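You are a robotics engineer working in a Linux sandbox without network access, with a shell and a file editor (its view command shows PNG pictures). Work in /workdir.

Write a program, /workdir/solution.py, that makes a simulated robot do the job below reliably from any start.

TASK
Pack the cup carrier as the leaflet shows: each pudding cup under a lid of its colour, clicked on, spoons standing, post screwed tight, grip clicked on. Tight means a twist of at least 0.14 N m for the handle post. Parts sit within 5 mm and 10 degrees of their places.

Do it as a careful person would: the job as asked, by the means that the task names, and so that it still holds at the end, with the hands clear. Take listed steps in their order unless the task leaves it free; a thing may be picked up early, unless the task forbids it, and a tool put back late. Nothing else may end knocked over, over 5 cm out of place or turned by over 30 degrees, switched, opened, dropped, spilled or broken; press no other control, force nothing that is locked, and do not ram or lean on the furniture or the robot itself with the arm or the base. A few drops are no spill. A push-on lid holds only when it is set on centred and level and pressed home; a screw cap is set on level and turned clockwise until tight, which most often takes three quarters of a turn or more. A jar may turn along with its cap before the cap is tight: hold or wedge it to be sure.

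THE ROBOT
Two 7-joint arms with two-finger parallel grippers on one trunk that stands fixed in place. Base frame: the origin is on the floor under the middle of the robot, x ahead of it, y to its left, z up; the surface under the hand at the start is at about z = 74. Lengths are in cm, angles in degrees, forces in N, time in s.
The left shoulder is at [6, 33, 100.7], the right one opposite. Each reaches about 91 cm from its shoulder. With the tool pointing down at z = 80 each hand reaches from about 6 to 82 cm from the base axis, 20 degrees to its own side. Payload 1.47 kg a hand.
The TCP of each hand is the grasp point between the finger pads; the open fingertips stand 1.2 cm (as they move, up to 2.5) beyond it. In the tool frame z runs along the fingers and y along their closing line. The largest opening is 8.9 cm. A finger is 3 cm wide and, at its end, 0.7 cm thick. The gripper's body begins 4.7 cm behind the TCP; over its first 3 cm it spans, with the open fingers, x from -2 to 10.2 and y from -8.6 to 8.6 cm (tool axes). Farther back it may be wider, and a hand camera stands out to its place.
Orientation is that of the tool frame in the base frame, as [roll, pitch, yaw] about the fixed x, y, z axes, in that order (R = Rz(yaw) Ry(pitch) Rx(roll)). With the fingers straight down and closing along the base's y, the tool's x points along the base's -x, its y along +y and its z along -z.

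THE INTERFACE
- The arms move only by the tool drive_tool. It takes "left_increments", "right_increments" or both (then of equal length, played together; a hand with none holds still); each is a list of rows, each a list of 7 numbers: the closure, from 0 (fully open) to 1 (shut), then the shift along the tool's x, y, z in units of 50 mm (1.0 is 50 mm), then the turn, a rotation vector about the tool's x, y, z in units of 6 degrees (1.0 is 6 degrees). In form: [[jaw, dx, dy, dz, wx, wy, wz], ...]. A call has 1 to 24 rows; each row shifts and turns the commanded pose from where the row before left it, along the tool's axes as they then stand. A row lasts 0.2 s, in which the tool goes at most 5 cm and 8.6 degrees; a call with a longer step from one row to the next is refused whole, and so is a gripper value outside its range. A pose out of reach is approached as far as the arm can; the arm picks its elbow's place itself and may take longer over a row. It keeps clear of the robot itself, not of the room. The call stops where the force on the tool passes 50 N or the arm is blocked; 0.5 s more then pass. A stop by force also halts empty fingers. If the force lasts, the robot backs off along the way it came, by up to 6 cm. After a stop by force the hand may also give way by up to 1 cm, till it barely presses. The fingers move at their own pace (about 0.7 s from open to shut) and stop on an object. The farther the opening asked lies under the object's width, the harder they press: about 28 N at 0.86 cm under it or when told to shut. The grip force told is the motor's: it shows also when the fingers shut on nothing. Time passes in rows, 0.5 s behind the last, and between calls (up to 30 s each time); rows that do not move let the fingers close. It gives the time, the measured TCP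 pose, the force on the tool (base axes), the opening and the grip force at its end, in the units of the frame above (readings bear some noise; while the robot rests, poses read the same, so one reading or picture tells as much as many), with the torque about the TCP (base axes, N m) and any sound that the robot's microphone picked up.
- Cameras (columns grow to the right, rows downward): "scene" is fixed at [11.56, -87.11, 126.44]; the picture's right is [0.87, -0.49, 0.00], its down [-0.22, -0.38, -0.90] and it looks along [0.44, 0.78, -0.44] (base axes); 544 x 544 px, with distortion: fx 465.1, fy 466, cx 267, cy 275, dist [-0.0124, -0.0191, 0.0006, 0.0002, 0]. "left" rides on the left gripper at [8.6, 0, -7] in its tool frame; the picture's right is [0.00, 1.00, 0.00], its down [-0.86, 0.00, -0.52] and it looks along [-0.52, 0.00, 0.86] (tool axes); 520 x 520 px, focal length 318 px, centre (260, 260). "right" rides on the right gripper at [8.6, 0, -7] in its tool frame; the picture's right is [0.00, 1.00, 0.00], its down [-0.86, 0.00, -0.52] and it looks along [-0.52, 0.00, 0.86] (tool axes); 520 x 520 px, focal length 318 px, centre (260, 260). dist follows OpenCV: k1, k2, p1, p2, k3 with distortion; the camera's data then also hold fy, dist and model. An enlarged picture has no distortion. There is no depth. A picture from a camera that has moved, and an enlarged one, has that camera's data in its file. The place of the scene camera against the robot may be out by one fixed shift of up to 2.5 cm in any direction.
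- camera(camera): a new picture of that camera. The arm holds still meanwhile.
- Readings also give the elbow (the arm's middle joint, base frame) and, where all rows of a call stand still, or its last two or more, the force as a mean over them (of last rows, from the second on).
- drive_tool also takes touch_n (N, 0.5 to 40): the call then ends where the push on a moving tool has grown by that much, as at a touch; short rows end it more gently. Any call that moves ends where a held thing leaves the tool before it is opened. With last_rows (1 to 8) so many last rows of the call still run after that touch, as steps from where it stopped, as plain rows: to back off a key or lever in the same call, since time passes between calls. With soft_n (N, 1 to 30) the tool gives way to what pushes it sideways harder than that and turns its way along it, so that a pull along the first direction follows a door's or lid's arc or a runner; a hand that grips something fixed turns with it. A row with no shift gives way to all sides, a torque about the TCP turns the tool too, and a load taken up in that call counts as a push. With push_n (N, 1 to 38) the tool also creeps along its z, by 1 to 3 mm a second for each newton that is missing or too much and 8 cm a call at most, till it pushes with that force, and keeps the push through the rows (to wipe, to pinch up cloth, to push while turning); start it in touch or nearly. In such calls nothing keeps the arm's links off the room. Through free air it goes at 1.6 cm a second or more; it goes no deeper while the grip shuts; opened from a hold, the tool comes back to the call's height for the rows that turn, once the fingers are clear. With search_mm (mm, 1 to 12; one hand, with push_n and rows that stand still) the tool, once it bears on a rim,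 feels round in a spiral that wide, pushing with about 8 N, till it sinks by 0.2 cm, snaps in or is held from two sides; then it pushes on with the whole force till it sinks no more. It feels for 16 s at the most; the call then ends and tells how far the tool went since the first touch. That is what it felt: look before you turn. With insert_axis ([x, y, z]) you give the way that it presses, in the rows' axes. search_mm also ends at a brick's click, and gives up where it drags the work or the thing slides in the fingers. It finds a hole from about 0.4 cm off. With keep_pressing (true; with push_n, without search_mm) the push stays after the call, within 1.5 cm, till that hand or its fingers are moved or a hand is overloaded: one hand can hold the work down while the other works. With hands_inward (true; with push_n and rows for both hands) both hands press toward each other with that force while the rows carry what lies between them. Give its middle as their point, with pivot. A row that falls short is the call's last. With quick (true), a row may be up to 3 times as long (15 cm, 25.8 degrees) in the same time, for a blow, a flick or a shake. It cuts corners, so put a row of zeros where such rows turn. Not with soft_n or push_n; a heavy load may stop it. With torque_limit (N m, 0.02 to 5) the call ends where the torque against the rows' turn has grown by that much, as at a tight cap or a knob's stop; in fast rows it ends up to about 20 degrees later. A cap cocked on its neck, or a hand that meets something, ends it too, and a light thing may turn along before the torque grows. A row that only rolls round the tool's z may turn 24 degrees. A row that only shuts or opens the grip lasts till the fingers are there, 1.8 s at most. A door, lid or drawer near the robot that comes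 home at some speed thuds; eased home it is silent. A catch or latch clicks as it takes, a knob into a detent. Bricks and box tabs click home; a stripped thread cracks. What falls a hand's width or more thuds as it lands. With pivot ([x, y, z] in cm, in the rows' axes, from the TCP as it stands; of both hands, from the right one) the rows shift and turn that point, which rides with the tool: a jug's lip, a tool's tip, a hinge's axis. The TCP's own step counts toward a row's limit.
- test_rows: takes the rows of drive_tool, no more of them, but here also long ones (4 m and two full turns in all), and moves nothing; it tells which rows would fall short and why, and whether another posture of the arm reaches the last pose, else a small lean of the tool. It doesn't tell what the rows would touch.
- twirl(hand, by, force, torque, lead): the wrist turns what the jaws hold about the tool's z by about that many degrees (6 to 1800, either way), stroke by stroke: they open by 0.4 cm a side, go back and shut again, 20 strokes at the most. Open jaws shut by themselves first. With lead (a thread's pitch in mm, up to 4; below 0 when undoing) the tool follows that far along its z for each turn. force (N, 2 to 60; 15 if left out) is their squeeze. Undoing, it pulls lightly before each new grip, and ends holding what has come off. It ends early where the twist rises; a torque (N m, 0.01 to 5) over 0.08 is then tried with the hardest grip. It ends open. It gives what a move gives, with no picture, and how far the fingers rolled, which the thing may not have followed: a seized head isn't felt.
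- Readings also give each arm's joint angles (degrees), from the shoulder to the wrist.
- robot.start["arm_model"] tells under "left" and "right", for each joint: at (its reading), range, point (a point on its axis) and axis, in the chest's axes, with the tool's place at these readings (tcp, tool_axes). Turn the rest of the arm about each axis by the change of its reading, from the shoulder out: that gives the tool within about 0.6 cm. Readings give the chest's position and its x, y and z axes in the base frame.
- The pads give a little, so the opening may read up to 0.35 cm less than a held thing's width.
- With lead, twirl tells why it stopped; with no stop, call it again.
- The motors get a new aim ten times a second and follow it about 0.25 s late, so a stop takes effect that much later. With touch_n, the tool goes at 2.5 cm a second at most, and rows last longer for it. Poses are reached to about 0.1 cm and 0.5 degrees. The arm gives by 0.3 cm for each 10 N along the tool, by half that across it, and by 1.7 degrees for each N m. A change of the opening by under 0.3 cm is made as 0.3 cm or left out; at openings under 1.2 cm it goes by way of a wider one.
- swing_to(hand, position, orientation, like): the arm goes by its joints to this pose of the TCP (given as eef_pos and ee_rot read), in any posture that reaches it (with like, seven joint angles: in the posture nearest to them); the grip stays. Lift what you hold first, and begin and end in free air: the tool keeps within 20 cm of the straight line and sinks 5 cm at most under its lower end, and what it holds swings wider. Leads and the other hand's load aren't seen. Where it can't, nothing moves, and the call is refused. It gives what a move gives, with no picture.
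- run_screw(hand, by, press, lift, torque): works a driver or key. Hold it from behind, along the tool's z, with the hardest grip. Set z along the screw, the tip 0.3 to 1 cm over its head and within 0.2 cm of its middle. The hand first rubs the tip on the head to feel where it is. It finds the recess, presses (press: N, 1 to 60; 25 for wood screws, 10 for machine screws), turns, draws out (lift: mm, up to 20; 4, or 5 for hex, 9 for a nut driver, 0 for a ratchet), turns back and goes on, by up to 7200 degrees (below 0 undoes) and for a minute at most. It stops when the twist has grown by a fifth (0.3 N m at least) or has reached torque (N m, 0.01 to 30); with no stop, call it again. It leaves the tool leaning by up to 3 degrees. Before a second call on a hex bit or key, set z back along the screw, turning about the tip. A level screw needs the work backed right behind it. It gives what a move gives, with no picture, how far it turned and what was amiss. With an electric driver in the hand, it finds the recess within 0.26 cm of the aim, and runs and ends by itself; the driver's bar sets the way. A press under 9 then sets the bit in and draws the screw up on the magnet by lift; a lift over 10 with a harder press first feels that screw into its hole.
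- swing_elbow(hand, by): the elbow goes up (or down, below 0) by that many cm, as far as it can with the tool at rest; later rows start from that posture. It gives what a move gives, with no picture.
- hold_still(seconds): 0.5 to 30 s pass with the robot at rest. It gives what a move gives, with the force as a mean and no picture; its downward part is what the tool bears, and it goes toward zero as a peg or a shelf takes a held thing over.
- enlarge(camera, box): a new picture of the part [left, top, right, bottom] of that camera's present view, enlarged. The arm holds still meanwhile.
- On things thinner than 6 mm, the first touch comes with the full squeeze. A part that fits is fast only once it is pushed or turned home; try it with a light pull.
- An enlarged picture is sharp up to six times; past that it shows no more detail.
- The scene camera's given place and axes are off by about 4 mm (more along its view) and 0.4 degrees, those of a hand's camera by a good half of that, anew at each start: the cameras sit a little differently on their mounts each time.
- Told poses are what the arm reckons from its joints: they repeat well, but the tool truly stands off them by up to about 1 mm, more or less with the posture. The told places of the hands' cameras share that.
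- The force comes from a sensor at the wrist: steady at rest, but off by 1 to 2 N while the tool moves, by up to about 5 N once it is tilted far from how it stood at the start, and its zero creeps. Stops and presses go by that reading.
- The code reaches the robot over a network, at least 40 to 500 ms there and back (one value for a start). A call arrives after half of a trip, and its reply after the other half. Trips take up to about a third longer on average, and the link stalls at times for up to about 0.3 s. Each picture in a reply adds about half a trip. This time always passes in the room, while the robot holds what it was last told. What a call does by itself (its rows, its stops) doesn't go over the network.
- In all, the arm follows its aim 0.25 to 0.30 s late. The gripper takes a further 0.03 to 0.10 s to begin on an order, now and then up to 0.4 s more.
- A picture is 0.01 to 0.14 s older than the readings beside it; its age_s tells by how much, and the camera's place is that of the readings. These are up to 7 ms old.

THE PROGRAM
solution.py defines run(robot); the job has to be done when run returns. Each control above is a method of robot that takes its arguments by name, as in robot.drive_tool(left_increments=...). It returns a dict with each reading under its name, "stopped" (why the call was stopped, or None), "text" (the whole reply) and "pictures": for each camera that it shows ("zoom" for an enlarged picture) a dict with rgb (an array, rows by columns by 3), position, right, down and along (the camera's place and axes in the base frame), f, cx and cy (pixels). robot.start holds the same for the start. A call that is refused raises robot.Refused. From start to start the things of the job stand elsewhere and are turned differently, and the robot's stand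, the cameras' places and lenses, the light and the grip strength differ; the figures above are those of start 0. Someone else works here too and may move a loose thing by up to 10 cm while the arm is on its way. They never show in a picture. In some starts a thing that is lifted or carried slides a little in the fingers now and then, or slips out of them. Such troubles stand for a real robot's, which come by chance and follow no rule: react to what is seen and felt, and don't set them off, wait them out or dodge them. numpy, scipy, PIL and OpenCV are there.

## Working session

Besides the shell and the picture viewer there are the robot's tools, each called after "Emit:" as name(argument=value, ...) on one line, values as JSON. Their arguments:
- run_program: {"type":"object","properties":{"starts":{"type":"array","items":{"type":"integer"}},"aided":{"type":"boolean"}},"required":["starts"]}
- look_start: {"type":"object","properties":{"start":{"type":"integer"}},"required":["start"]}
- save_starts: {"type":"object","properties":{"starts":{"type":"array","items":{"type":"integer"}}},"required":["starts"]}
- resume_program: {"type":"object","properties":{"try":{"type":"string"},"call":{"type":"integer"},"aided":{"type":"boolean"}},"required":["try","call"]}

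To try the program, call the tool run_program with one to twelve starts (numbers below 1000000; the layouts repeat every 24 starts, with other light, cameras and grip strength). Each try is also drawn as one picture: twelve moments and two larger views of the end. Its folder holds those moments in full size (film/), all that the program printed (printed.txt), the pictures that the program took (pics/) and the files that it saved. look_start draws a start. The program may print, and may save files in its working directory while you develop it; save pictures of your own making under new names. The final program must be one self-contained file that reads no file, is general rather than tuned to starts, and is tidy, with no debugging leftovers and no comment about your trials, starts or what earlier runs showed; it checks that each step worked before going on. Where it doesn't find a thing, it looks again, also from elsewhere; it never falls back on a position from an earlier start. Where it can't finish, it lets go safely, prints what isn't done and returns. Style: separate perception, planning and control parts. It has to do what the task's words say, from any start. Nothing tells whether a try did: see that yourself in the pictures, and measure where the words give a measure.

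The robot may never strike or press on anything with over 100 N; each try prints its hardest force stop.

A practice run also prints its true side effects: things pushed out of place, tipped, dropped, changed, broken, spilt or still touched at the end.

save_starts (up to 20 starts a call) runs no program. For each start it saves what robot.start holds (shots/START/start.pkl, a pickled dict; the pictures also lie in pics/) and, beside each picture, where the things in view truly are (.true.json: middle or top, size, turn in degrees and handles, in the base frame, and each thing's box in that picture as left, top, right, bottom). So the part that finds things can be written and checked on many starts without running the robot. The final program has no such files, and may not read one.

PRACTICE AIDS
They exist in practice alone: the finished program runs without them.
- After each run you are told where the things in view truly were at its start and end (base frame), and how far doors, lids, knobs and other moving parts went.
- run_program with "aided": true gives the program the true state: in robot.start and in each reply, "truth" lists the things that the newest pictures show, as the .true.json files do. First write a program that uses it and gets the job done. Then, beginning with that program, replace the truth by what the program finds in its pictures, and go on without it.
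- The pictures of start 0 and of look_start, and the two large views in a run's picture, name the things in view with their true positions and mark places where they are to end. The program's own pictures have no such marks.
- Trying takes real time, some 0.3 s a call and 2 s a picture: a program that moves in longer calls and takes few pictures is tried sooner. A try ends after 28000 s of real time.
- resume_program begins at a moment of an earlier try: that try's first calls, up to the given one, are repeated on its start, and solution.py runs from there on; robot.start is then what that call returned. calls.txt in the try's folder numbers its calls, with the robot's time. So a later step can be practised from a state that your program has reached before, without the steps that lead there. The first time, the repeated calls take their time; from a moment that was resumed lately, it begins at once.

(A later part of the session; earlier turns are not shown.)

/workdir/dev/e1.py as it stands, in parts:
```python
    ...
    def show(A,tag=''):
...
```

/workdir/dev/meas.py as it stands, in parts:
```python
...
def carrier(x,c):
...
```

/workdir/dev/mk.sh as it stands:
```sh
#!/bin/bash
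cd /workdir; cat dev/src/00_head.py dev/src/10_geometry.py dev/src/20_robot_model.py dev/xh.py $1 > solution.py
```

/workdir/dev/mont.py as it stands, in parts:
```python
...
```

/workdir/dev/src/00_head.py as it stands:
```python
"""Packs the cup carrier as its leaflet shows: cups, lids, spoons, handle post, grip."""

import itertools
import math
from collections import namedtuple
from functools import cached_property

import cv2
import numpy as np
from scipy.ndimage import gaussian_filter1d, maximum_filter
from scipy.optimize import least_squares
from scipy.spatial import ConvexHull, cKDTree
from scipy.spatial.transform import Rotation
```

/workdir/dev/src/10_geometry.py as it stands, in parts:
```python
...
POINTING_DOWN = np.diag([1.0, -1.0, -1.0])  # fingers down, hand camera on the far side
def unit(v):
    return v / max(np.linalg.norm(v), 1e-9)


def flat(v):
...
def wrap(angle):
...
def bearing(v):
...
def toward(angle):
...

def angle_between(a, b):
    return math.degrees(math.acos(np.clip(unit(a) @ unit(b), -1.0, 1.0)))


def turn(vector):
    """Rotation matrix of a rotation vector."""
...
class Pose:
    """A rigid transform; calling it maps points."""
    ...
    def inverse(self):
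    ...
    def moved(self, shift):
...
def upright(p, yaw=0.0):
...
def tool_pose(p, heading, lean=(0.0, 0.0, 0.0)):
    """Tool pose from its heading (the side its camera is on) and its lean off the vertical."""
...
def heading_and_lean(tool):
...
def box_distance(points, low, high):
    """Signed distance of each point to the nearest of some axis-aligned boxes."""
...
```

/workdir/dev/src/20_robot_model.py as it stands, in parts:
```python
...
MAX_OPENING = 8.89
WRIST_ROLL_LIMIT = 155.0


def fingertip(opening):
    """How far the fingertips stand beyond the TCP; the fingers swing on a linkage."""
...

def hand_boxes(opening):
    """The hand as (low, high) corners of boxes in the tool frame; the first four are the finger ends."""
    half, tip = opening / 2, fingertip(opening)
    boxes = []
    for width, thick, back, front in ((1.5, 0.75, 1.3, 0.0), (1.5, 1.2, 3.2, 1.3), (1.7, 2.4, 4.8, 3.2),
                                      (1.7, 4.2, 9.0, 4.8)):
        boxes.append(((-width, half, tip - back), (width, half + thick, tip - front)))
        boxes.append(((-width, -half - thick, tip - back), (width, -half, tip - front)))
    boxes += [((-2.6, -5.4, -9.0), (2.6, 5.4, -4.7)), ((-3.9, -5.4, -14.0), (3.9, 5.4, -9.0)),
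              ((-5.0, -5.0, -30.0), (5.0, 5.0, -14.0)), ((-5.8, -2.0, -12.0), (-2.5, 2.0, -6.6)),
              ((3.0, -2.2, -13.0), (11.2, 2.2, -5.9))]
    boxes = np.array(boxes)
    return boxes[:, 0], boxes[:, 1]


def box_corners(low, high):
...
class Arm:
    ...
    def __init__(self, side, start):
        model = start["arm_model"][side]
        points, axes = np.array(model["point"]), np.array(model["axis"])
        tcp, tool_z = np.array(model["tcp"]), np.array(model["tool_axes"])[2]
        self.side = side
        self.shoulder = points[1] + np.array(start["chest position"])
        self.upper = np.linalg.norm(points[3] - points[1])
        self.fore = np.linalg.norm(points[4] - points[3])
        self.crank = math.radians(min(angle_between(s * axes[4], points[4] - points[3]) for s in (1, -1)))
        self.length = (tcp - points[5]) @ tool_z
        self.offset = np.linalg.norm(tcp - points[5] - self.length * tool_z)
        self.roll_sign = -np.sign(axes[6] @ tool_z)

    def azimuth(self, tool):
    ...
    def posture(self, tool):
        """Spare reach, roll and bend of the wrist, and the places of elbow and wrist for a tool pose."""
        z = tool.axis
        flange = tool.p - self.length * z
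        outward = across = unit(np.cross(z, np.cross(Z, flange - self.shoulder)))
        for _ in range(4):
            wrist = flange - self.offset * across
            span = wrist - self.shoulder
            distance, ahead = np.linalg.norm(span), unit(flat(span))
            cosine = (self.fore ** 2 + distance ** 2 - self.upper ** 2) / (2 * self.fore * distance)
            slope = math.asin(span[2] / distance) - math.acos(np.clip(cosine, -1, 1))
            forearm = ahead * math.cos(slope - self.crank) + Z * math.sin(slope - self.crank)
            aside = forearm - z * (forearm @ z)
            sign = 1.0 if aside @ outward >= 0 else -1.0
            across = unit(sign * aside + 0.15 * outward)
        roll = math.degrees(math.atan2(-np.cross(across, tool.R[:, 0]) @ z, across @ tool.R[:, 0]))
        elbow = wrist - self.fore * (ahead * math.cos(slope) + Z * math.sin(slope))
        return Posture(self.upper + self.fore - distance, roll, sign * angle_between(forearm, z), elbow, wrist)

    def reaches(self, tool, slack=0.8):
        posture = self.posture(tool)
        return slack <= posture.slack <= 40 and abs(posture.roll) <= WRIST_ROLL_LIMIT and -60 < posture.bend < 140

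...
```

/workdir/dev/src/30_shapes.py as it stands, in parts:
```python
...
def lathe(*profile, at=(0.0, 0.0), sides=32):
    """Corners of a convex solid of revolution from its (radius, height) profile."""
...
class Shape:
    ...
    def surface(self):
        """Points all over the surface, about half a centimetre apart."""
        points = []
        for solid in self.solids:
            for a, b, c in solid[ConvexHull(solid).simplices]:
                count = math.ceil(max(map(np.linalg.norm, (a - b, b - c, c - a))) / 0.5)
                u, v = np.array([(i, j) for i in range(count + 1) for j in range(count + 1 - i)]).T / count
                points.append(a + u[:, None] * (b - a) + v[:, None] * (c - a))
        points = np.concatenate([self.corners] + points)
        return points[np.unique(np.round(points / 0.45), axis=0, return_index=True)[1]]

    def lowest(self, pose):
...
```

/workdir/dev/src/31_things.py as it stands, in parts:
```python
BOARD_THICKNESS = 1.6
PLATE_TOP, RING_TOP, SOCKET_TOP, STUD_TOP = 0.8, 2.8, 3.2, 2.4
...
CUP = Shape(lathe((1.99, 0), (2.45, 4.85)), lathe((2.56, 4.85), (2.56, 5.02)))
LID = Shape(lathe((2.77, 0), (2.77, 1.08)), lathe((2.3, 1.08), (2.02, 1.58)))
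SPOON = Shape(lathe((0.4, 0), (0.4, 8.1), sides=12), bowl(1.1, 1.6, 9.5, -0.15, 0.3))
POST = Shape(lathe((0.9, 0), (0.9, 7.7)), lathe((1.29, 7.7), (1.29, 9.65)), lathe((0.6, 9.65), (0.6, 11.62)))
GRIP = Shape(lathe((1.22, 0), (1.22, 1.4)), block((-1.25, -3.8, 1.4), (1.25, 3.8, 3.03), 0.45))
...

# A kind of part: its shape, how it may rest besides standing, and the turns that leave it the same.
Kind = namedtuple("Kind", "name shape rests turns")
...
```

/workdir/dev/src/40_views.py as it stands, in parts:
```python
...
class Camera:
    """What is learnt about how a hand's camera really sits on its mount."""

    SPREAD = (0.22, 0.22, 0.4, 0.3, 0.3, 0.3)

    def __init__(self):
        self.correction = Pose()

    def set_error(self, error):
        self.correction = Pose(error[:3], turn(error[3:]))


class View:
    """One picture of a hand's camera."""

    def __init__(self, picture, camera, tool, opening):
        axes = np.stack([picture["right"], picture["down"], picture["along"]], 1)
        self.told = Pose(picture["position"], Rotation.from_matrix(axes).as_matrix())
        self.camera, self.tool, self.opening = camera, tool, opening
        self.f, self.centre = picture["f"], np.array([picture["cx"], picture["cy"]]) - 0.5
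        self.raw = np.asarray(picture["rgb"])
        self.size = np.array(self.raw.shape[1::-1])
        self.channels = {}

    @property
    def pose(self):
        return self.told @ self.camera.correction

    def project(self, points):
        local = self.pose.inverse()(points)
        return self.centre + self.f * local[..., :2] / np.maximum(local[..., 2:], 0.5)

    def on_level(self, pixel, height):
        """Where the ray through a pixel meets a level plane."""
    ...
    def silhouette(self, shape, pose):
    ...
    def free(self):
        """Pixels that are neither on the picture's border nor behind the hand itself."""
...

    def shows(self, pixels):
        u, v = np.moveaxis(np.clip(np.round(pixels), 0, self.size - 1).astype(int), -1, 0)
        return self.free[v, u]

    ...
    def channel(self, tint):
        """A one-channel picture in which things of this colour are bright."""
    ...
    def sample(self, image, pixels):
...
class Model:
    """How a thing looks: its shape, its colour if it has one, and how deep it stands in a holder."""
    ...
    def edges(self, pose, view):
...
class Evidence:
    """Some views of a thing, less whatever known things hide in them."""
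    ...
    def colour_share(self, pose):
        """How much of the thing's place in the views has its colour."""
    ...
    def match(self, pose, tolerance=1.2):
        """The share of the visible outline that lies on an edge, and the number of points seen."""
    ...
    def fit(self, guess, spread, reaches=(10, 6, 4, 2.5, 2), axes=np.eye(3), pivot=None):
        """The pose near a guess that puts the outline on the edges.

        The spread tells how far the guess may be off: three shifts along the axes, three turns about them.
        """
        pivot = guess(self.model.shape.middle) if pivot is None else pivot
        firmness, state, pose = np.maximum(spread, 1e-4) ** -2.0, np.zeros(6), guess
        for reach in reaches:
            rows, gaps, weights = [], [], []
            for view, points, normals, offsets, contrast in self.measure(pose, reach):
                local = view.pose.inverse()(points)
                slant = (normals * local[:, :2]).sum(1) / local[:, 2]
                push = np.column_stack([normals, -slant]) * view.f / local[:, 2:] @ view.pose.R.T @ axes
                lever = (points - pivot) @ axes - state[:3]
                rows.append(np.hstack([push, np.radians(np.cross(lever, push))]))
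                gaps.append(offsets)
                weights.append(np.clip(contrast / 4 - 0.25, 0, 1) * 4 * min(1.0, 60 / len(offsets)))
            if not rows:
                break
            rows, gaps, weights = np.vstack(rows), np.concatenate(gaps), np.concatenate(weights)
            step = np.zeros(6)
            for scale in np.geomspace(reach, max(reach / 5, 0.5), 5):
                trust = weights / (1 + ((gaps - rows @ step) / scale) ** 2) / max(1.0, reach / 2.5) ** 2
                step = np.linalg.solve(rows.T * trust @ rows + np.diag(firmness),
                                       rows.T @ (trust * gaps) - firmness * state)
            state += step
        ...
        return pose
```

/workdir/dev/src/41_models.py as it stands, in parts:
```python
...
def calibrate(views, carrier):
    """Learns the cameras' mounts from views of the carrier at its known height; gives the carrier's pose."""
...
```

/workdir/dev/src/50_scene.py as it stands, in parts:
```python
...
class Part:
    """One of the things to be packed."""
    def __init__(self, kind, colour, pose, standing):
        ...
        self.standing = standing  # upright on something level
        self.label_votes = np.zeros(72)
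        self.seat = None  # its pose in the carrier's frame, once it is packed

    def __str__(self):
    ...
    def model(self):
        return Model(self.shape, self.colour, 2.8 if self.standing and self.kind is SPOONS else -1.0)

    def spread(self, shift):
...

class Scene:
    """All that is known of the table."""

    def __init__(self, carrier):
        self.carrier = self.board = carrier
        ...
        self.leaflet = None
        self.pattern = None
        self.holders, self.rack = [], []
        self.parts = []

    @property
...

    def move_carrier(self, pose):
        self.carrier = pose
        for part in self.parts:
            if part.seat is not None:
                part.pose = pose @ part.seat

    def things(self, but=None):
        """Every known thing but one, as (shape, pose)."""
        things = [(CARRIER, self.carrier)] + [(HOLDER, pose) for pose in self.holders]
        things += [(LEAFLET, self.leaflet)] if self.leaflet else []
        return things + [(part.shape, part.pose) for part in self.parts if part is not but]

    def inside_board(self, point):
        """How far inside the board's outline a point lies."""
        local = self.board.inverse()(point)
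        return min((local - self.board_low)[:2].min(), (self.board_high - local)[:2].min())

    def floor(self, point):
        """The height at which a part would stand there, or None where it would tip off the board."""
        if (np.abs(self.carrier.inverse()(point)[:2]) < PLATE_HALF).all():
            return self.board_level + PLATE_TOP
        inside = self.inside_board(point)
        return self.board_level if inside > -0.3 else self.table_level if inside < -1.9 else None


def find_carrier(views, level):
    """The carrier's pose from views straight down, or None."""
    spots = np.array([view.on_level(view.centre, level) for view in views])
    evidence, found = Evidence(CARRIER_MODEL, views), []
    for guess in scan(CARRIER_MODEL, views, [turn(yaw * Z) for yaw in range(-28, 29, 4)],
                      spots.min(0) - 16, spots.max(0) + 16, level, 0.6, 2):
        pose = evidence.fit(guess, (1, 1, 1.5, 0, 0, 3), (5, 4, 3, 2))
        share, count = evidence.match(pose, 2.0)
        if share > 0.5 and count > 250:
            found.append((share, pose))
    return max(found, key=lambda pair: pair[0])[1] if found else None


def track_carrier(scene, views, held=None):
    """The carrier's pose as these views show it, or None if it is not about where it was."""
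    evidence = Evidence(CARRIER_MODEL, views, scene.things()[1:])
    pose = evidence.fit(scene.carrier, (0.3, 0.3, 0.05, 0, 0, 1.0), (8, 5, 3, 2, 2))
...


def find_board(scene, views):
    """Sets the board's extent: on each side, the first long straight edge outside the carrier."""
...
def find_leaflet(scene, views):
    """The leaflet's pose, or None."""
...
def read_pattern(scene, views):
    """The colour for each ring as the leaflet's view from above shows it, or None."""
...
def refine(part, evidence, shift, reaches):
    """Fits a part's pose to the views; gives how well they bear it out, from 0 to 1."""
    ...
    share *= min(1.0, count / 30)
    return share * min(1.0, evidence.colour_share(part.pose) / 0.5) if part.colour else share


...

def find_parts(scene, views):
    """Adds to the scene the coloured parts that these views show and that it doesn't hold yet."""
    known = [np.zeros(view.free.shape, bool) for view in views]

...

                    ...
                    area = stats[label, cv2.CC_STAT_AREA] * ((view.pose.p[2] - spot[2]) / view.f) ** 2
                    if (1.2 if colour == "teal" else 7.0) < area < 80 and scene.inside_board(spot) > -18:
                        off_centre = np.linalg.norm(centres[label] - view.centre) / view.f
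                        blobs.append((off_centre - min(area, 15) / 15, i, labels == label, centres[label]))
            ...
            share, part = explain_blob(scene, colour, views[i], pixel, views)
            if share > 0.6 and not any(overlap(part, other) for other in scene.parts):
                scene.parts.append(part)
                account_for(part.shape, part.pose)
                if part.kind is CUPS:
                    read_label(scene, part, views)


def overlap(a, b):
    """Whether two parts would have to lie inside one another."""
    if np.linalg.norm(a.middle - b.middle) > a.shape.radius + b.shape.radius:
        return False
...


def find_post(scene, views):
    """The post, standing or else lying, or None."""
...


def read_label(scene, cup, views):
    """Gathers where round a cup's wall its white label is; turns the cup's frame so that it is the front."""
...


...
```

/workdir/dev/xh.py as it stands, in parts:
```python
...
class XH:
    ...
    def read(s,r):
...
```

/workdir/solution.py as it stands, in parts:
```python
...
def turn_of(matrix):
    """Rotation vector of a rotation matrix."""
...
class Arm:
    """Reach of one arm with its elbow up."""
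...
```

```bash
cd /workdir/dev; cp -r src src_v1; python3 - <<'E'
import re
def sub(f,a,b,n=1):
    s=open(f).read(); assert a in s,(f,a); open(f,'w').write(s.replace(a,b,n))
sub('src/10_geometry.py','''    @property
    def axis(self):''','''    def apart(self, other):
        """The distance and the angle between two poses."""
        cosine = (np.sum(self.R * other.R) - 1) / 2
        return np.linalg.norm(self.p - other.p), math.degrees(math.acos(min(1.0, max(-1.0, cosine))))

    @property
    def axis(self):''')
sub('src/10_geometry.py','''def angle_between(a, b):
    return math.degrees(math.acos(np.clip(unit(a) @ unit(b), -1.0, 1.0)))''','''def cross(a, b):
    return np.array([a[1] * b[2] - a[2] * b[1], a[2] * b[0] - a[0] * b[2], a[0] * b[1] - a[1] * b[0]])


def angle_between(a, b):
    return math.degrees(math.acos(min(1.0, max(-1.0, unit(a) @ unit(b)))))''')
sub('src/10_geometry.py','return v / max(np.linalg.norm(v), 1e-9)','return v / max(math.sqrt(v @ v), 1e-9)')
s=open('src/10_geometry.py').read().replace('np.cross','cross'); open('src/10_geometry.py','w').write(s)
s=open('src/20_robot_model.py').read().replace('np.cross','cross')
s=s[:s.index('    def reaches(')]+'''    def strain(self, tool):
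        """How awkward a tool pose is for the arm; infinite if it is out of reach."""
        slack, roll, bend, _, wrist = self.posture(tool)
        if not (LEAST_SLACK - 0.1 <= slack <= 40 and abs(roll) <= WRIST_ROLL_LIMIT and -60 < bend < 140
                and math.hypot(*wrist[:2]) > 26 and tool.p[1] * self.sign > -28):
            return math.inf
        return 0.25 * max(0.0, 3 - slack) + 0.6 * (roll / WRIST_ROLL_LIMIT) ** 4 + 0.03 * max(0.0, 25 - abs(bend))

    def pulled_in(self, tool):
        """The tool pose, drawn toward the shoulder as far as it takes to be within reach."""
        for _ in range(4):
            short = LEAST_SLACK - self.posture(tool).slack
            if short <= 0.02:
                break
            tool = tool.moved(-1.1 * short * toward(self.azimuth(tool)))
        return tool

    def unwound_heading(self, tool, roll=None):
        """The tool's heading, with as many full turns as the wrist's roll stands for."""
        roll = self.posture(tool).roll if roll is None else roll
        near = self.azimuth(tool) + roll
        return near + wrap(heading_and_lean(tool)[0] - near)

    def sweep(self, a, b, step=1.5, roll=None):
        """Poses on the straight way from a to b; the wrist rolls the way round that its joint allows."""
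        heading_a, heading_b = self.unwound_heading(a, roll), self.unwound_heading(b)
        if a.apart(b)[1] < 20:
            heading_b = heading_a + wrap(heading_b - heading_a)
        lean_a, lean_b = heading_and_lean(a)[1], heading_and_lean(b)[1]
        turning = abs(heading_b - heading_a) + np.linalg.norm(lean_b - lean_a)
        count = max(1, math.ceil(max(np.linalg.norm(b.p - a.p) / step, turning / 4.0)))
        return [tool_pose(a.p + t * (b.p - a.p), heading_a + t * (heading_b - heading_a),
                          lean_a + t * (lean_b - lean_a)) for t in np.arange(1, count + 1) / count]
'''
s=s.replace('WRIST_ROLL_LIMIT = 155.0','WRIST_ROLL_LIMIT = 155.0\nLEAST_SLACK = 0.8  # of the arm\'s full stretch').replace('self.side = side','self.sign = 1 if side == "left" else -1')
s=s.replace('def hand_boxes(opening):','@lru_cache(maxsize=None)\ndef hand_boxes(opening):').replace('np.clip(cosine, -1, 1)','min(1.0, max(-1.0, cosine))')
open('src/20_robot_model.py','w').write(s)
sub('src/00_head.py','import cached_property','import cached_property, lru_cache')
sub('src/30_shapes.py','''        """Points all over the surface, about half a centimetre apart."""
        points = []''','''        """Points all over the surface, about half a centimetre apart (more on large things)."""
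        points, spacing = [], max(0.45, self.radius / 25)''')
sub('src/30_shapes.py','c - a))) / 0.5)','c - a))) / spacing)')
sub('src/30_shapes.py','points / 0.45)','points / spacing)')
sub('src/40_views.py','''    def __init__(self):
        self.correction = Pose()
''','''    def __init__(self, picture, tool):
        self.picture, self.tool = picture, tool
        self.correction = Pose()
        self.mount = tool.inverse() @ View(picture, self, tool, MAX_OPENING).pose
''')
sub('src/40_views.py','''    """What is learnt about how a hand's camera really sits on its mount."""''','''    """A hand's camera, and what is learnt about how it really sits on its mount."""''')
sub('src/40_views.py','''        self.correction = Pose(error[:3], turn(error[3:]))
''','''        self.correction = Pose(error[:3], turn(error[3:]))

    def aimed(self, point, heading, lean, distance):
        """The tool pose from which the camera sees a point a little above the middle of its picture."""
        tool = tool_pose((0, 0, 0), heading, lean * Y)
        eye = tool @ self.mount
        return tool.moved(point - eye(distance * unit(Z - 0.1 * Y)))

    def field(self, opening, shape, held):
        """A test of which points of the tool frame would show beside the hand and the thing it holds."""
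        view = View(self.picture, self, self.tool, opening)
        view.hide(shape, self.tool @ held)
        return lambda points: view.shows(view.project(self.tool(points)))
''')
sub('src/40_views.py','''    def shows(self, pixels):''','''    def hide(self, shape, pose):
        self.free &= cv2.dilate(self.silhouette(shape, pose).astype(np.uint8), np.ones((9, 9))) == 0

    def shows(self, pixels):''')
s=open('src/31_things.py').read()
s=s[:s.index('# A kind of part')]+'''LABEL_HALF_WIDTH = 50.0  # degrees round a cup

# How the fingers may take a part: across which width, at which height and from which sides, and the
# bites: how far that point lies behind the fingertips and off the pads' middle, and what that costs.
Pinch = namedtuple("Pinch", "width height sides bites")
ANY_TURN = tuple(range(0, 360, 15))
LOW_BITES = [(depth, offset, 2.5 * (0.7 - depth) + 0.4 * abs(offset))
             for depth in (0.7, 0.55, 0.4) for offset in (0.0, 0.8, -0.8)]
TIP_BITES = [(0.22, 0.0, 1.5), (0.1, 1.1, 2.0), (0.1, -1.1, 2.0)]

# A kind of part: its shape, how it may rest besides standing, the turns that leave it the same,
# how deep it enters its seat, and its pinches.
Kind = namedtuple("Kind", "name shape rests turns entry pinches")
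CUPS = Kind("cup", CUP, [turn(84 * Y), turn(180 * Y)], (0,), RING_TOP - PLATE_TOP,
            [Pinch(5.1, 4.93, ANY_TURN, [(2.2, 0.0, 0.0), (1.4, 0.0, 0.3), (1.2, 0.6, 0.5), (1.2, -0.6, 0.5)])])
LIDS = Kind("lid", LID, [turn(22 * Y), turn(180 * Y)], ANY_TURN, 0.6, [Pinch(5.55, 0.9, ANY_TURN, LOW_BITES)])
SPOONS = Kind("spoon", SPOON, [turn(90 * Y), turn(90 * Y) @ turn(180 * Z)], (0,), SOCKET_TOP - PLATE_TOP,
              [Pinch(0.8, 7.7, (90, 270), [(0.7, 0.0, 0.0)]), Pinch(2.2, 9.5, (0, 180), [(0.9, 0.0, 0.6)]),
               Pinch(0.8, 6.0, (0, 180), TIP_BITES)])
POSTS = Kind("post", POST, [turn(87 * Y)], ANY_TURN, STUD_TOP - PLATE_TOP,
             [Pinch(2.55, 8.7, ANY_TURN, [(1.7, 0.0, 0.0), (1.0, 0.0, 0.3), (0.7, 0.8, 0.6), (0.7, -0.8, 0.6)])])
GRIPS = Kind("grip", GRIP, [turn(90 * Y), turn(180 * Y)], (0, 180), 1.5,
             [Pinch(2.5, 2.2, (90, 270), [(1.0, 0.0, 0.0), (0.7, 0.0, 0.3)]),
              Pinch(7.6, 2.2, (0, 180), [(1.0, 0.0, 0.8), (0.7, 0.0, 1.0), (0.6, 0.8, 1.2), (0.6, -0.8, 1.2)])])
STEPS = (CUPS, LIDS, SPOONS, POSTS, GRIPS)
FLAVOURS = ("pink", "yellow", "brown")
KINDS_OF_COLOUR = {**{colour: (CUPS, LIDS) for colour in FLAVOURS}, "teal": (SPOONS,), "black": (GRIPS,)}
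LID_ON_CUP, GRIP_ON_POST = 4.42, 10.11  # heights of their feet once they are clicked on
'''
open('src/31_things.py','w').write(s)
E
cat > src/60_space.py <<'E'
# ======================================================================================
# Planning: free space, routes and viewpoints
# ======================================================================================


class Load(namedtuple("Load", "part pose grasp")):
    """A part in the fingers, with its pose in the tool frame."""

    @property
    def points(self):
        surface = self.part.shape.surface
        return self.pose(surface[::1 + len(surface) // 150])


@lru_cache(maxsize=None)
def padded_hand(opening):
    """Boxes of the fingers and of the rest of the hand, the larger for being less exactly known."""
    low, high = hand_boxes(opening)
    padding = np.array([0.0] * 4 + [0.2] * 4 + [0.5] * 5)[:, None]
    low, high = low - padding, high + padding
    return [(low[:8], high[:8]), (low[8:], high[8:])], box_corners(low, high).reshape(-1, 3)


class Obstacles:
    """The scene, but for one part, as a cloud of points over the board and the table."""

    FAR = 2.0  # larger gaps are not told apart

    def __init__(self, scene, but=None):
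        self.scene = scene
        corners = box_corners(scene.board_low[None], scene.board_high[None])[0][[1, 3, 7, 5]] - 0.15 * Z
        rim = np.concatenate([np.linspace(a, b, 160) for a, b in zip(corners, np.roll(corners, 1, 0))])
        self.points = np.concatenate([scene.board(rim)] + [pose(shape.surface) for shape, pose in scene.things(but)])
        self.tree = cKDTree(self.points)

    def headroom(self, points):
        """How high the lowest of some points is over the board or the table."""
        scene = self.scene
        local = scene.board.inverse()(points)
        over_board = ((local > scene.board_low - 0.2) & (local < scene.board_high + 0.2))[:, :2].all(1)
        return (local[:, 2] + np.where(over_board, 0.0, BOARD_THICKNESS)).min()

    def gap(self, points):
        return min(self.FAR, self.tree.query(points, distance_upper_bound=self.FAR)[0].min())

    def room(self, tool, opening, load=None):
        """The gap between the hand, with its load, and the nearest thing."""
        groups, corners = padded_hand(round(opening, 1))
        if self.headroom(tool(corners)) < 0.12:
            return -1.0
        room = self.gap(tool(load.points)) if load else self.FAR
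        local = (self.points - tool.p) @ tool.R
        local = local[local[:, 2] < groups[0][1][:, 2].max() + self.FAR]
        for low, high in groups:
            near = local[((local > low.min(0) - self.FAR) & (local < high.max(0) + self.FAR)).all(1)]
            if len(near):
                room = min(room, box_distance(near, low, high).min())
        return room

    def hides(self, eye, point, spare):
        """Whether something stands on a line of sight, leaving aside its last stretch."""
        line = np.linspace(point + spare * unit(eye - point), eye, 30)
        return self.gap(line) < 0.8


def plan_route(arm, obstacles, start, roll, goal, opening, load):
    """Legs of poses that lead the hand to a goal, up and over whatever is in the way; None if there are none."""
    ends = [(end.p, min(obstacles.room(end, opening, load) - 0.25, 1.2)) for end in (start, goal)]
    outline_points = np.concatenate([padded_hand(round(opening, 1))[1]] + ([load.points] if load else []))

    def raised(tool, level):
        return tool.moved(max(0.0, level - tool(outline_points)[:, 2].min()) * Z)

    def is_clear(legs):
        for tool in itertools.chain(*legs):
            wanted = min([1.2] + [room + 0.15 * max(0.0, np.linalg.norm(tool.p - p) - 3) for p, room in ends])
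            if obstacles.room(tool, opening, load) < wanted:
                return False
        return True

    if start.apart(goal)[0] < 9 and start.apart(goal)[1] < 20 and is_clear([arm.sweep(start, goal, roll=roll)]):
        return [arm.sweep(start, goal, roll=roll)]
    for height, bulge in sorted(itertools.product(range(8, 36, 3), (0, 8, 16)), key=sum):
        a, b = (raised(end, obstacles.scene.board_level + height) for end in (start, goal))
        across = arm.sweep(a, b, roll=roll)
        across = [tool.moved(-bulge * math.sin(math.pi * (i + 1) / len(across)) * X) for i, tool in enumerate(across)]
        legs = [[arm.pulled_in(tool) for tool in leg] for leg in (arm.sweep(start, a), across, arm.sweep(b, goal))]
        if is_clear(legs):
            return legs
    return None


def plan_viewpoint(hands, obstacles, point, direction, distance, spare=3.5):
    """A hand and a tool pose from which its camera sees a point, from about that direction; or None."""
    options = []
    for (rank, hand), heading, lean, farther in itertools.product(
            enumerate(hands), ANY_TURN, (-75, -60, -45, -31, -15, 0, 12), (0, 4, 8)):
        tool = hand.camera.aimed(point, heading, lean, distance + farther)
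        eye = tool(hand.camera.mount.p)
        options.append((angle_between(eye - point, direction) / 10 + 1.2 * rank + 0.2 * farther
                        + max(0, -lean - 31) / 30, hand, tool, eye))
    best = (math.inf, None)
    for cost, hand, tool, eye in sorted(options, key=lambda option: option[0]):
        if cost >= best[0]:
            break
        cost += hand.arm.strain(tool)
        if cost < best[0] and obstacles.room(tool, MAX_OPENING) > 1.5:
            cost += 4 * obstacles.hides(eye, point, spare)
            best = min(best, (cost, (hand, tool)), key=lambda pair: pair[0])
    return best[1]


def plan_sighting(hand, obstacles, tool, mark):
    """A pose near a tool pose from which the camera shows a mark beside the load; or None."""
    load = hand.load
    shows = hand.camera.field(load.grasp.width, load.part.shape, load.pose)
    heading = heading_and_lean(tool)[0]
    options = []
    for rise, aside, side in itertools.product((0, 2, 4, 7, 10), (0, 2.5, 5, 7.5), range(0, 360, 45)):
        if aside or not side:
            pose = tool.moved(rise * Z + aside * toward(heading + side))
            options.append((0.04 * (rise + aside) - shows(pose.inverse()(mark)).mean(), pose))
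    for _, pose in sorted(options, key=lambda option: option[0]):
        if hand.arm.strain(pose) < math.inf and obstacles.room(pose, load.grasp.width, load) > 0.7:
            return pose
    return None
E
cat > src/61_moves.py <<'E'
# ======================================================================================
# Planning: grasps and moves
# ======================================================================================

Goal = namedtuple("Goal", "pose seat entry cost")  # a pose for a part; without a seat, a stop on its way
Move = namedtuple("Move", "part hand grasp goal")


class Grasp(namedtuple("Grasp", "hold width opening cost")):
    """A way to take a part; hold is the tool's pose in the part's frame."""

    def standoff(self, shape):
        """How far back along the fingers their tips are clear of the part."""
        local = self.hold.inverse()(shape.surface)
        return fingertip(self.opening) - local[np.abs(local[:, 0]) < 2.5, 2].min() + 1.3


def backed(tool, distance):
    return tool.moved(-distance * tool.axis)


def lean_cost(axis):
    lean = angle_between(axis, -Z)
    return min(lean / 25, (lean / 25) ** 2) + lean / 100


def grasps_of(kind, pose):
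    """Every grasp of a part that comes more or less from above."""
    grasps = []
    for pinch in kind.pinches:
        spin = 0.0
        if pinch.sides is ANY_TURN:
            spin = bearing(pose.R.T @ Z) if pose.tilt > 3 else -pose.yaw
        for side, tilt in itertools.product(pinch.sides, range(-132, 133, 6)):
            R = turn((side + spin) * Z) @ turn(tilt * Y) @ POINTING_DOWN
            _, closing, fingers = (pose.R @ R).T
            if fingers[2] > -0.35 or abs(closing[2]) > 0.55:
                continue
            for (depth, offset, cost), (play, tightness) in itertools.product(pinch.bites, ((1.7, 0.0), (0.9, 1.0))):
                hold = Pose(pinch.height * Z - R @ (offset, 0.0, fingertip(pinch.width) - depth), R)
                opening = min(MAX_OPENING, max(pinch.width, 1.5) + play)
                grasps.append(Grasp(hold, pinch.width, opening, cost + tightness))
    return grasps


class MovePlanner:
    """Finds how to get one part to a seat: at once, or by way of stops where it is taken anew."""

    GAIN = 0.25  # a move has to be that much easier to be worth searching on for

    def __init__(self, scene, hands, part, shunned):
        self.scene, self.hands, self.part, self.shunned = scene, hands, part, shunned
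        self.obstacles = Obstacles(scene, but=part)
        self.costs, self.outlooks = {}, {}

    def station_cost(self, hand, grasp, pose, lift):
        """What it costs to close or open the fingers on the part in this pose, and to lift or lower it there."""
        tool = pose @ grasp.hold
        key = (hand, grasp.opening, lift, *np.round(tool.p, 1), *np.round(tool.R[:, ::2].ravel(), 2))
        if key not in self.costs:
            self.costs[key] = self.assess(hand, grasp, tool, lift)
        return self.costs[key]

    def assess(self, hand, grasp, tool, lift):
        arm, obstacles, shape = hand.arm, self.obstacles, self.part.shape
        if arm.strain(tool) == math.inf or obstacles.room(tool, grasp.width) < 0.15:
            return math.inf
        standoff = grasp.standoff(shape)
        clear, lifted = backed(tool, standoff), tool.moved(lift * Z)
        cost = max(arm.strain(pose) for pose in (tool, clear, lifted))
        if cost == math.inf:
            return cost
        room = box_distance(grasp.hold.inverse()(shape.surface), *hand_boxes(grasp.opening)).min() + 0.5
        if room < 0.7:
            return math.inf
        for pose, opening in ((tool, grasp.opening), (backed(tool, standoff / 2), grasp.opening),
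                              (clear, grasp.opening), (tool.moved(lift / 2 * Z), grasp.width), (lifted, grasp.width)):
            room = min(room, obstacles.room(pose, opening))
            if room < 0.2:
                return math.inf
        failures = sum(other is hand and np.less(tool.apart(pose), (3, 25)).all() for other, pose in self.shunned)
        return cost + 2 * max(0.0, 0.9 - room) + 2.5 * failures

    def best_goal(self, hand, grasp, goals, limit, leads_on=lambda goal: True):
        """The goal that costs least with this grasp, if less than the limit, and that cost."""
        best = None
        fingers = grasp.hold.axis
        for estimate, i in sorted((goal.cost + lean_cost(goal.pose.R @ fingers), i) for i, goal in enumerate(goals)):
            if estimate >= limit - self.GAIN * bool(best):
                break
            goal = goals[i]
            if goal.seat and self.part.kind is POSTS and angle_between(fingers, -Z) > 3:
                continue
            cost = estimate + self.station_cost(hand, grasp, goal.pose, goal.entry + 1.5)
            if cost < limit and leads_on(goal):
                best, limit = goal, cost
        return best, limit

    def best_move(self, pose, goals, limit, leads_on=lambda goal: True):
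        """The easiest move from a pose to one of the goals, or None."""
        if not goals:
            return None
        best, lift = None, self.part.kind.entry + 1.5
        ups = np.unique(np.round([goal.pose.R[2] for goal in goals], 3), axis=0)
        options = [(grasp.cost + lean_cost(pose.R @ grasp.hold.axis), grasp)
                   for grasp in grasps_of(self.part.kind, pose)]
        options = [(cost + lean_cost(X * math.sqrt(1 - min(1.0, down ** 2)) + Z * down), cost, grasp)
                   for cost, grasp in options for down in [(ups @ grasp.hold.axis).min()] if down < 0.05]
        for least, cost, grasp in sorted(options, key=lambda option: option[0]):
            if least >= limit:
                break
            for rank, hand in enumerate(self.hands):
                picking = cost + 0.2 * rank + self.station_cost(hand, grasp, pose, lift)
                if picking + least - cost < limit:
                    goal, placing = self.best_goal(hand, grasp, goals, limit - picking, leads_on)
                    if goal:
                        best, limit = Move(self.part, hand, grasp, goal), picking + placing - self.GAIN
        return best

    def seat_goals(self):
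        """The poses in which the part would fill a seat that is free."""
        scene, part = self.scene, self.part
        return [Goal(scene.seat_pose(seat) @ upright((0, 0, 0), yaw), seat, part.kind.entry, 0.0)
                for seat in scene.seats if seat.takes(part) and not scene.is_blocked(scene.seat_pose(seat), part)
                for yaw in part.kind.turns]

    def free_spots(self, radius, count=10):
        """Places on the board with room around them, and what each costs."""
        scene = self.scene
        xs, ys = (np.arange(scene.board_low[i] + radius, scene.board_high[i] - radius, 1.5) for i in (0, 1))
        spots = scene.board(np.array([(x, y, 0.0) for x in xs for y in ys]))
        tall = self.obstacles.points[self.obstacles.points[:, 2] > scene.board_level + 0.3]
        room = cKDTree(tall[:, :2]).query(spots[:, :2])[0] - radius
        costs = 0.25 * np.maximum(0, 5 - room) + np.abs(spots[:, 1]) / 80
        chosen = []
        for i in np.argsort(costs):
            if room[i] > 1.0 and len(chosen) < count and all(np.linalg.norm(spots[i] - p) > 6 for p, _ in chosen):
                chosen.append((spots[i], costs[i]))
        return chosen

    def standing_stops(self):
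        scene, part = self.scene, self.part
        if part.kind is not SPOONS:
            return [Goal(upright(spot, yaw), None, 0.0, cost)
                    for spot, cost in self.free_spots(2.8) for yaw in range(0, 360, 30)]
        holders = scene.rack + [scene.seat_pose(seat) for seat in scene.seats if seat.takes(part)]
        return [Goal(upright(holder.p, yaw), None, part.kind.entry, 0.0)
                for holder in holders if not scene.is_blocked(holder, part) for yaw in range(0, 360, 30)]

    def lying_stops(self, rests):
        shape, stops = self.part.shape, []
        for (spot, cost), rest, yaw in itertools.product(self.free_spots(shape.radius), rests, range(0, 360, 30)):
            pose = Pose((0, 0, 0), turn(yaw * Z) @ rest)
            stops.append(Goal(pose.moved(spot - flat(pose(shape.middle)) - shape.lowest(pose) * Z), None, 0.0, cost))
        return stops

    def comes_to_rest(self, pose):
        """The pose that the part takes when it is let go of in this one."""
        if self.part.kind is LIDS and 0.5 < pose.tilt < 60:
            return upright(flat(pose.p) + self.scene.board_level * Z)
        return pose

    def plan(self, pose, stops, limit):
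        """The first move of a way to a seat with so many stops, or None."""
        if stops == 0:
            return self.best_move(pose, self.seat_goals(), limit)
        goals = self.standing_stops()
        if pose.tilt > 10 and (stops > 1 or self.part.kind is LIDS):
            goals += self.lying_stops([pose.R] if pose.tilt < 120 else self.part.kind.rests[:1])
        budget = iter(range(12))

        def leads_on(goal):
            key = (stops, *np.round(goal.pose.p), *np.round(goal.pose.axis, 1), round(goal.pose.yaw))
            if key not in self.outlooks and next(budget, None) is not None:
                self.outlooks[key] = self.plan(self.comes_to_rest(goal.pose), stops - 1, limit) is not None
            return self.outlooks.get(key, False)

        return self.best_move(pose, goals, limit, leads_on)


def plan_move(scene, hands, parts, shunned):
    """The next move that brings one of these parts to its seat or nearer to it, or None."""
    planners = [MovePlanner(scene, hands, part, shunned) for part in sorted(parts, key=lambda part: not part.standing)]
    for stops, limit in ((0, 2.5), (0, 4.5), (1, 5.0), (0, 7.0), (1, 9.0), (2, 9.0), (0, 14.0), (1, 14.0), (2, 14.0)):
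        for planner in planners:
            move = planner.plan(planner.part.pose, stops, limit)
            if move:
                return move
    return None


def plan_press(hands, obstacles, point):
    """A hand and a tool pose in which its shut fingers stand on a point, or None."""
    options = []
    for (rank, hand), heading, lean in itertools.product(enumerate(hands), ANY_TURN, (0, -8, -16)):
        tool = tool_pose(point, heading, lean * Y)
        tool = backed(tool, fingertip(0.0))
        strain = max(hand.arm.strain(tool.moved(rise * Z)) for rise in (0, 2))
        if strain < math.inf:
            room = obstacles.room(tool.moved(0.8 * Z), 0.0)
            options.append((strain + 0.7 * rank - lean / 6 + (9 if room < 0.5 else 0), hand, tool))
    return min(options, key=lambda option: option[0])[1:] if options else None
E
```

```text
(no output)
```

```bash
cd /workdir/dev; wc -l src/*; tail -5 src/61_moves.py; ls /workdir/runs/013_start0/pics | head -5; head -5 /workdir/runs/013_start0/calls.txt | cut -c1-200
```

```text
   13 src/00_head.py
  114 src/10_geometry.py
  109 src/20_robot_model.py
   53 src/30_shapes.py
   49 src/31_things.py
  267 src/40_views.py
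   94 src/41_models.py
  292 src/50_scene.py
  126 src/60_space.py
  202 src/61_moves.py
 1319 total
        strain = max(hand.arm.strain(tool.moved(rise * Z)) for rise in (0, 2))
        if strain < math.inf:
            room = obstacles.room(tool.moved(0.8 * Z), 0.0)
            options.append((strain + 0.7 * rank - lean / 6 + (9 if room < 0.5 else 0), hand, tool))
    return min(options, key=lambda option: option[0])[1:] if options else None
266_right.json
266_right.png
268_right.json
268_right.png
273_right.json
1 5.3 s drive_tool
2 10.6 s drive_tool
3 11.7 s drive_tool
4 13.5 s drive_tool
5 15.2 s drive_tool
```

```bash
cd /workdir/dev; python3 - <<'E'
s=open('src/50_scene.py').read()
def sub(a,b):
    global s
    assert a in s,a; s=s.replace(a,b,1)
sub('''        self.label_votes = np.zeros(72)
        self.seat = None  # its pose in the carrier's frame, once it is packed
''','''        self.score = 0.0  # how well the last pictures bore this pose out
        self.seat = None
        self.label_votes, self.label_read = np.zeros(180), False
''')
sub('''        return Model(self.shape, self.colour, 2.8 if self.standing and self.kind is SPOONS else -1.0)
''','''        sunk = self.standing and (self.kind is SPOONS or self.kind is CUPS and self.seat)
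        return Model(self.shape, self.colour, self.kind.entry + 0.4 if sunk else -1.0)
''')
sub('''class Scene:
''','''class Seat:
    """The place of one part in the carrier's frame, perhaps on top of another seat."""

    def __init__(self, kind, at, colour=None, base=None, rise=0.0):
        self.kind, self.colour, self.base = kind, colour, base
        self.pose = upright((*at, PLATE_TOP + rise))
        self.part, self.tries = None, 0

    def __str__(self):
        return f"{self.colour + ' ' if self.colour else ''}{self.kind.name} at {self.pose.p[:2].tolist()}"

    def takes(self, part):
        return self.part is None and part.kind is self.kind and self.colour in (None, part.colour)


def seats_for(pattern):
    """All seats, given the colour for each ring."""
    cups = [Seat(CUPS, at, colour) for at, colour in zip(RINGS, pattern)]
    lids = [Seat(LIDS, at, cup.colour, cup, LID_ON_CUP) for at, cup in zip(RINGS, cups)]
    post = Seat(POSTS, (0, 0))
    return cups + lids + [Seat(SPOONS, at) for at in SOCKETS] + [post, Seat(GRIPS, (0, 0), None, post, GRIP_ON_POST)]


class Scene:
''')
sub('''        self.pattern = None
        self.holders, self.rack = [], []
        self.parts = []
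''','''        self.holders, self.rack = [], []
        self.parts, self.seats = [], []
''')
a=s.index('    def move_carrier'); b=s.index('    def inside_board')
s=s[:a]+'''    def move_carrier(self, pose):
        change, self.carrier = pose @ self.carrier.inverse(), pose
        for part in self.parts:
            if part.seat:
                part.pose = change @ part.pose

    def seat_pose(self, seat):
        pose = self.carrier @ seat.pose
        if seat.base and seat.base.part:
            return pose.moved(flat(seat.base.part.pose.p - pose.p))
        return pose

    def fill(self, seat, part):
        seat.part, part.seat = part, seat

    def unseat(self, part):
        if part.seat:
            part.seat.part = part.seat = None

    def forget(self, part):
        self.unseat(part)
        self.parts.remove(part)

    def loose(self, kind):
        return [part for part in self.parts if part.kind is kind and not part.seat]

    def lacks(self, kind, colour=None):
        """Whether there are fewer such parts than seats for them."""
        return (sum(part.kind is kind and colour in (None, part.colour) for part in self.parts)
                < sum(seat.kind is kind and colour in (None, seat.colour) for seat in self.seats))

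    def is_complete(self):
        return not any(self.lacks(seat.kind, seat.colour) for seat in self.seats)

    def things(self, *but):
        """Every known thing but these parts, as (shape, pose)."""
        things = [(CARRIER, self.carrier)] + [(HOLDER, pose) for pose in self.holders]
        things += [(LEAFLET, self.leaflet)] if self.leaflet else []
        return things + [(part.shape, part.pose) for part in self.parts if part not in but]

    def is_blocked(self, pose, part):
        """Whether a loose part is in the way of a part in this pose."""
        trial = Part(part.kind, part.colour, pose, True)
        return any(contact(trial, other) > 0 for other in self.parts if other is not part and not other.seat)

'''+s[b:]
sub('def track_carrier(scene, views, held=None):','def track_carrier(scene, views, held=None):')
sub('evidence = Evidence(CARRIER_MODEL, views, scene.things()[1:])','evidence = Evidence(CARRIER_MODEL, views, scene.things(held)[1:])')
sub('''    return share * min(1.0, evidence.colour_share(part.pose) / 0.5) if part.colour else share
''','''    part.score = share * min(1.0, evidence.colour_share(part.pose) / 0.5) if part.colour else share
    return part.score


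def track(scene, part, views, held=None):
    """Fits a part's pose to close views; tells whether it is there."""
    base = part.seat.base.part if part.seat and part.seat.base else None
    evidence = Evidence(part.model, views, scene.things(part, base, held))
    return refine(part, evidence, 0.4, (14, 10, 7, 5, 3, 2)) > (0.4 if part.colour else 0.25)


def locate_load(load, view):
    """The pose of a held part in the tool frame, as a picture of that hand shows it."""
    evidence, tool = Evidence(Model(load.part.shape, load.part.colour), [view]), view.tool
    guess = tool @ load.pose
    firm = evidence.fit(guess, (0.25, 0.2, 0.12, 0.6, 0.6, 1.0), (10, 7, 5, 3, 2, 2), tool.R, tool.p)
    slid = [evidence.fit(guess.moved(-drop * Z), (0.6, 0.2, 0.6, 1.0, 7.0, 1.0), (20, 14, 10, 7, 5, 3, 2, 2),
                         tool.R, tool.p) for drop in (0.0, 0.7)]
    scores = np.array([evidence.match(pose, 1.5)[0] for pose in [firm] + slid]) + (0.1, 0.0, 0.0)
    return tool.inverse() @ ([firm] + slid)[scores.argmax()]
''')
sub('''            if share > 0.6 and not any(overlap(part, other) for other in scene.parts):
                scene.parts.append(part)
''','''            if share > 0.6 and not any(contact(part, other) > 0.15 for other in scene.parts):
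                if part.kind is SPOONS and part.standing and abs(part.pose.yaw) > 90:
                    part.pose = part.pose @ upright((0, 0, 0), 180)
                scene.parts.append(part)
''')
sub('''                    read_label(scene, part, views)

''','''                    read_label(scene, part, views)
    grips = sorted((part for part in scene.parts if part.kind is GRIPS), key=lambda part: (not part.seat, -part.score))
    for shadow in grips[1:]:
        scene.forget(shadow)

''')
a=s.index('def overlap('); b=s.index('def find_post')
s=s[:a]+'''def contact(a, b):
    """The share of one part's surface that lies against another part."""
    if np.linalg.norm(a.middle - b.middle) > a.shape.radius + b.shape.radius:
        return 0.0
    return np.mean(cKDTree(a.pose(a.shape.surface)).query(b.pose(b.shape.surface))[0] < 0.45)


'''+s[b:]
s=s[:s.index('def read_label')]+'''def update_parts(scene, views):
    """Drops the parts that these views show to be gone, and adds those that they newly show."""
    covered = [seat.base.part for seat in scene.seats if seat.base and seat.part]
    for part in [part for part in scene.parts if part not in covered]:
        evidence = Evidence(part.model, views, scene.things(part, *covered))
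        if evidence.match(part.pose)[1] < 40:
            continue
        trial = Part(part.kind, part.colour, part.pose, part.standing)
        trial.seat = part.seat
        there = refine(trial, evidence, 0.3, (5, 3, 2)) > (0.4 if part.colour else 0.25)
        if not there or np.linalg.norm(trial.middle - part.middle) > 0.6:
            scene.forget(part)
    find_parts(scene, views)
    if scene.lacks(POSTS):
        scene.parts += filter(None, [find_post(scene, views)])


def read_label(scene, cup, views):
    """Gathers where round a cup's wall its white label is; turns the cup's frame so that it is the front."""
    count, others = len(cup.label_votes), scene.things(cup)
    wall = cup.pose(lathe((2.24, 2.55), (2.28, 2.95), (2.32, 3.35), sides=count)).reshape(3, count, 3)
    outward = lathe((1.0, -0.1), sides=count) @ cup.pose.R.T
    for view in views:
        sight = view.pose.p - wall
        distance = np.linalg.norm(sight, axis=2)
        facing = (sight * outward).sum(2) / distance
        pixels = view.project(wall)
        shown = view.shows(pixels) & (facing > 0.12) & (view.sample(view.depth(others), pixels) > distance)
        if shown.any():
            tint = view.sample(view.channel(cup.colour), pixels) / view.sample(view.rgb, pixels).mean(2)
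            pale = np.clip((0.3 - tint) / 0.15, -1, 1)
            cup.label_votes += (pale * shown * np.minimum(facing, 0.3) * (20 / distance) ** 3).mean(0)
    half = round(LABEL_HALF_WIDTH * count / 360)
    scores = sum(np.roll(cup.label_votes, k) for k in range(-half, half + 1))
    shift = int(gaussian_filter1d(scores, 2.0, mode="wrap").argmax()) - count // 2
    cup.pose = cup.pose @ upright((0, 0, 0), shift * 360 / count)
    cup.label_votes = np.roll(cup.label_votes, -shift)
'''
open('src/50_scene.py','w').write(s)
s=open('src/61_moves.py').read(); sub('Obstacles(scene, but=part)','Obstacles(scene, part)'); open('src/61_moves.py','w').write(s)
E
cat > src/70_hand.py <<'E'
# ======================================================================================
# Control: one hand
# ======================================================================================


class Trouble(Exception):
    """A step did not go as planned."""


def thinned(start, poses, step):
    """As few of these poses as rows of this length allow."""
    kept = []
    for pose, after in zip(poses, poses[1:] + [None]):
        if after is None or np.greater((kept or [start])[-1].apart(after), (step, 8.2)).any():
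            kept.append(pose)
    return kept


class Hand:
    """An arm with its gripper and camera."""

    def __init__(self, robot, side):
        self.robot, self.side = robot, side
        self.arm = Arm(side, robot.start)
        self.read(robot.start)
        self.camera = Camera(robot.start["pictures"][side], self.pose)
        self.asked_opening, self.load = MAX_OPENING, None

    def read(self, reply):
        angles = reply[self.side + "_ee_rot"]
        self.pose = Pose(reply[self.side + "_eef_pos"], Rotation.from_euler("xyz", angles, degrees=True).as_matrix())
        self.opening = reply[self.side + "_grip_width"]
        self.force = np.array(reply[self.side + "_contact_force"])
        self.roll = self.arm.roll_sign * reply[self.side + "_joint angles"][6]
        self.stopped, self.text = reply.get("stopped"), reply.get("text", "")

    def look(self):
        picture = self.robot.camera(camera=self.side)["pictures"][self.side]
        return View(picture, self.camera, self.pose, round(self.opening, 1))

    def drive(self, poses, openings=None, **options):
        """Runs one row for each pose, up to a stop."""
        rows, openings = [], openings or [self.asked_opening] * len(poses)
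        for before, pose, opening in zip([self.pose] + poses, poses, openings):
            change = before.inverse() @ pose
            rows.append([1 - opening / MAX_OPENING, *(change.p / 5).tolist(), *(turn_of(change.R) / 6).tolist()])
        self.asked_opening = openings[-1]
        calls = math.ceil(len(rows) / 24)
        for part in np.array_split(np.array(rows), calls):
            self.read(self.robot.drive_tool(**{self.side + "_increments": part.tolist()}, **options))
            if self.load and ("left the tool" in self.text or self.opening < self.load.grasp.width - 0.6):
                part, self.load = self.load.part, None
                raise Trouble(f"the {part} slipped from the fingers")
            if "out of reach" in self.text and self.pose.apart(poses[-1])[0] > 0.5:
                raise Trouble(f"the {self.side} arm fell short")
            if self.stopped:
                if not options:
                    raise Trouble(f"the {self.side} arm was stopped")
                return

    def follow(self, legs, opening):
        """Goes along the legs of a route; the fingers take their new opening once the first is behind."""
        poses, openings = [], []
        for i, leg in enumerate(legs):
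            leg = thinned((poses or [self.pose])[-1], leg, 4.5 if i == 1 else 3.0)
            leg += leg[-1:] * (i < len(legs) - 1)
            poses += leg
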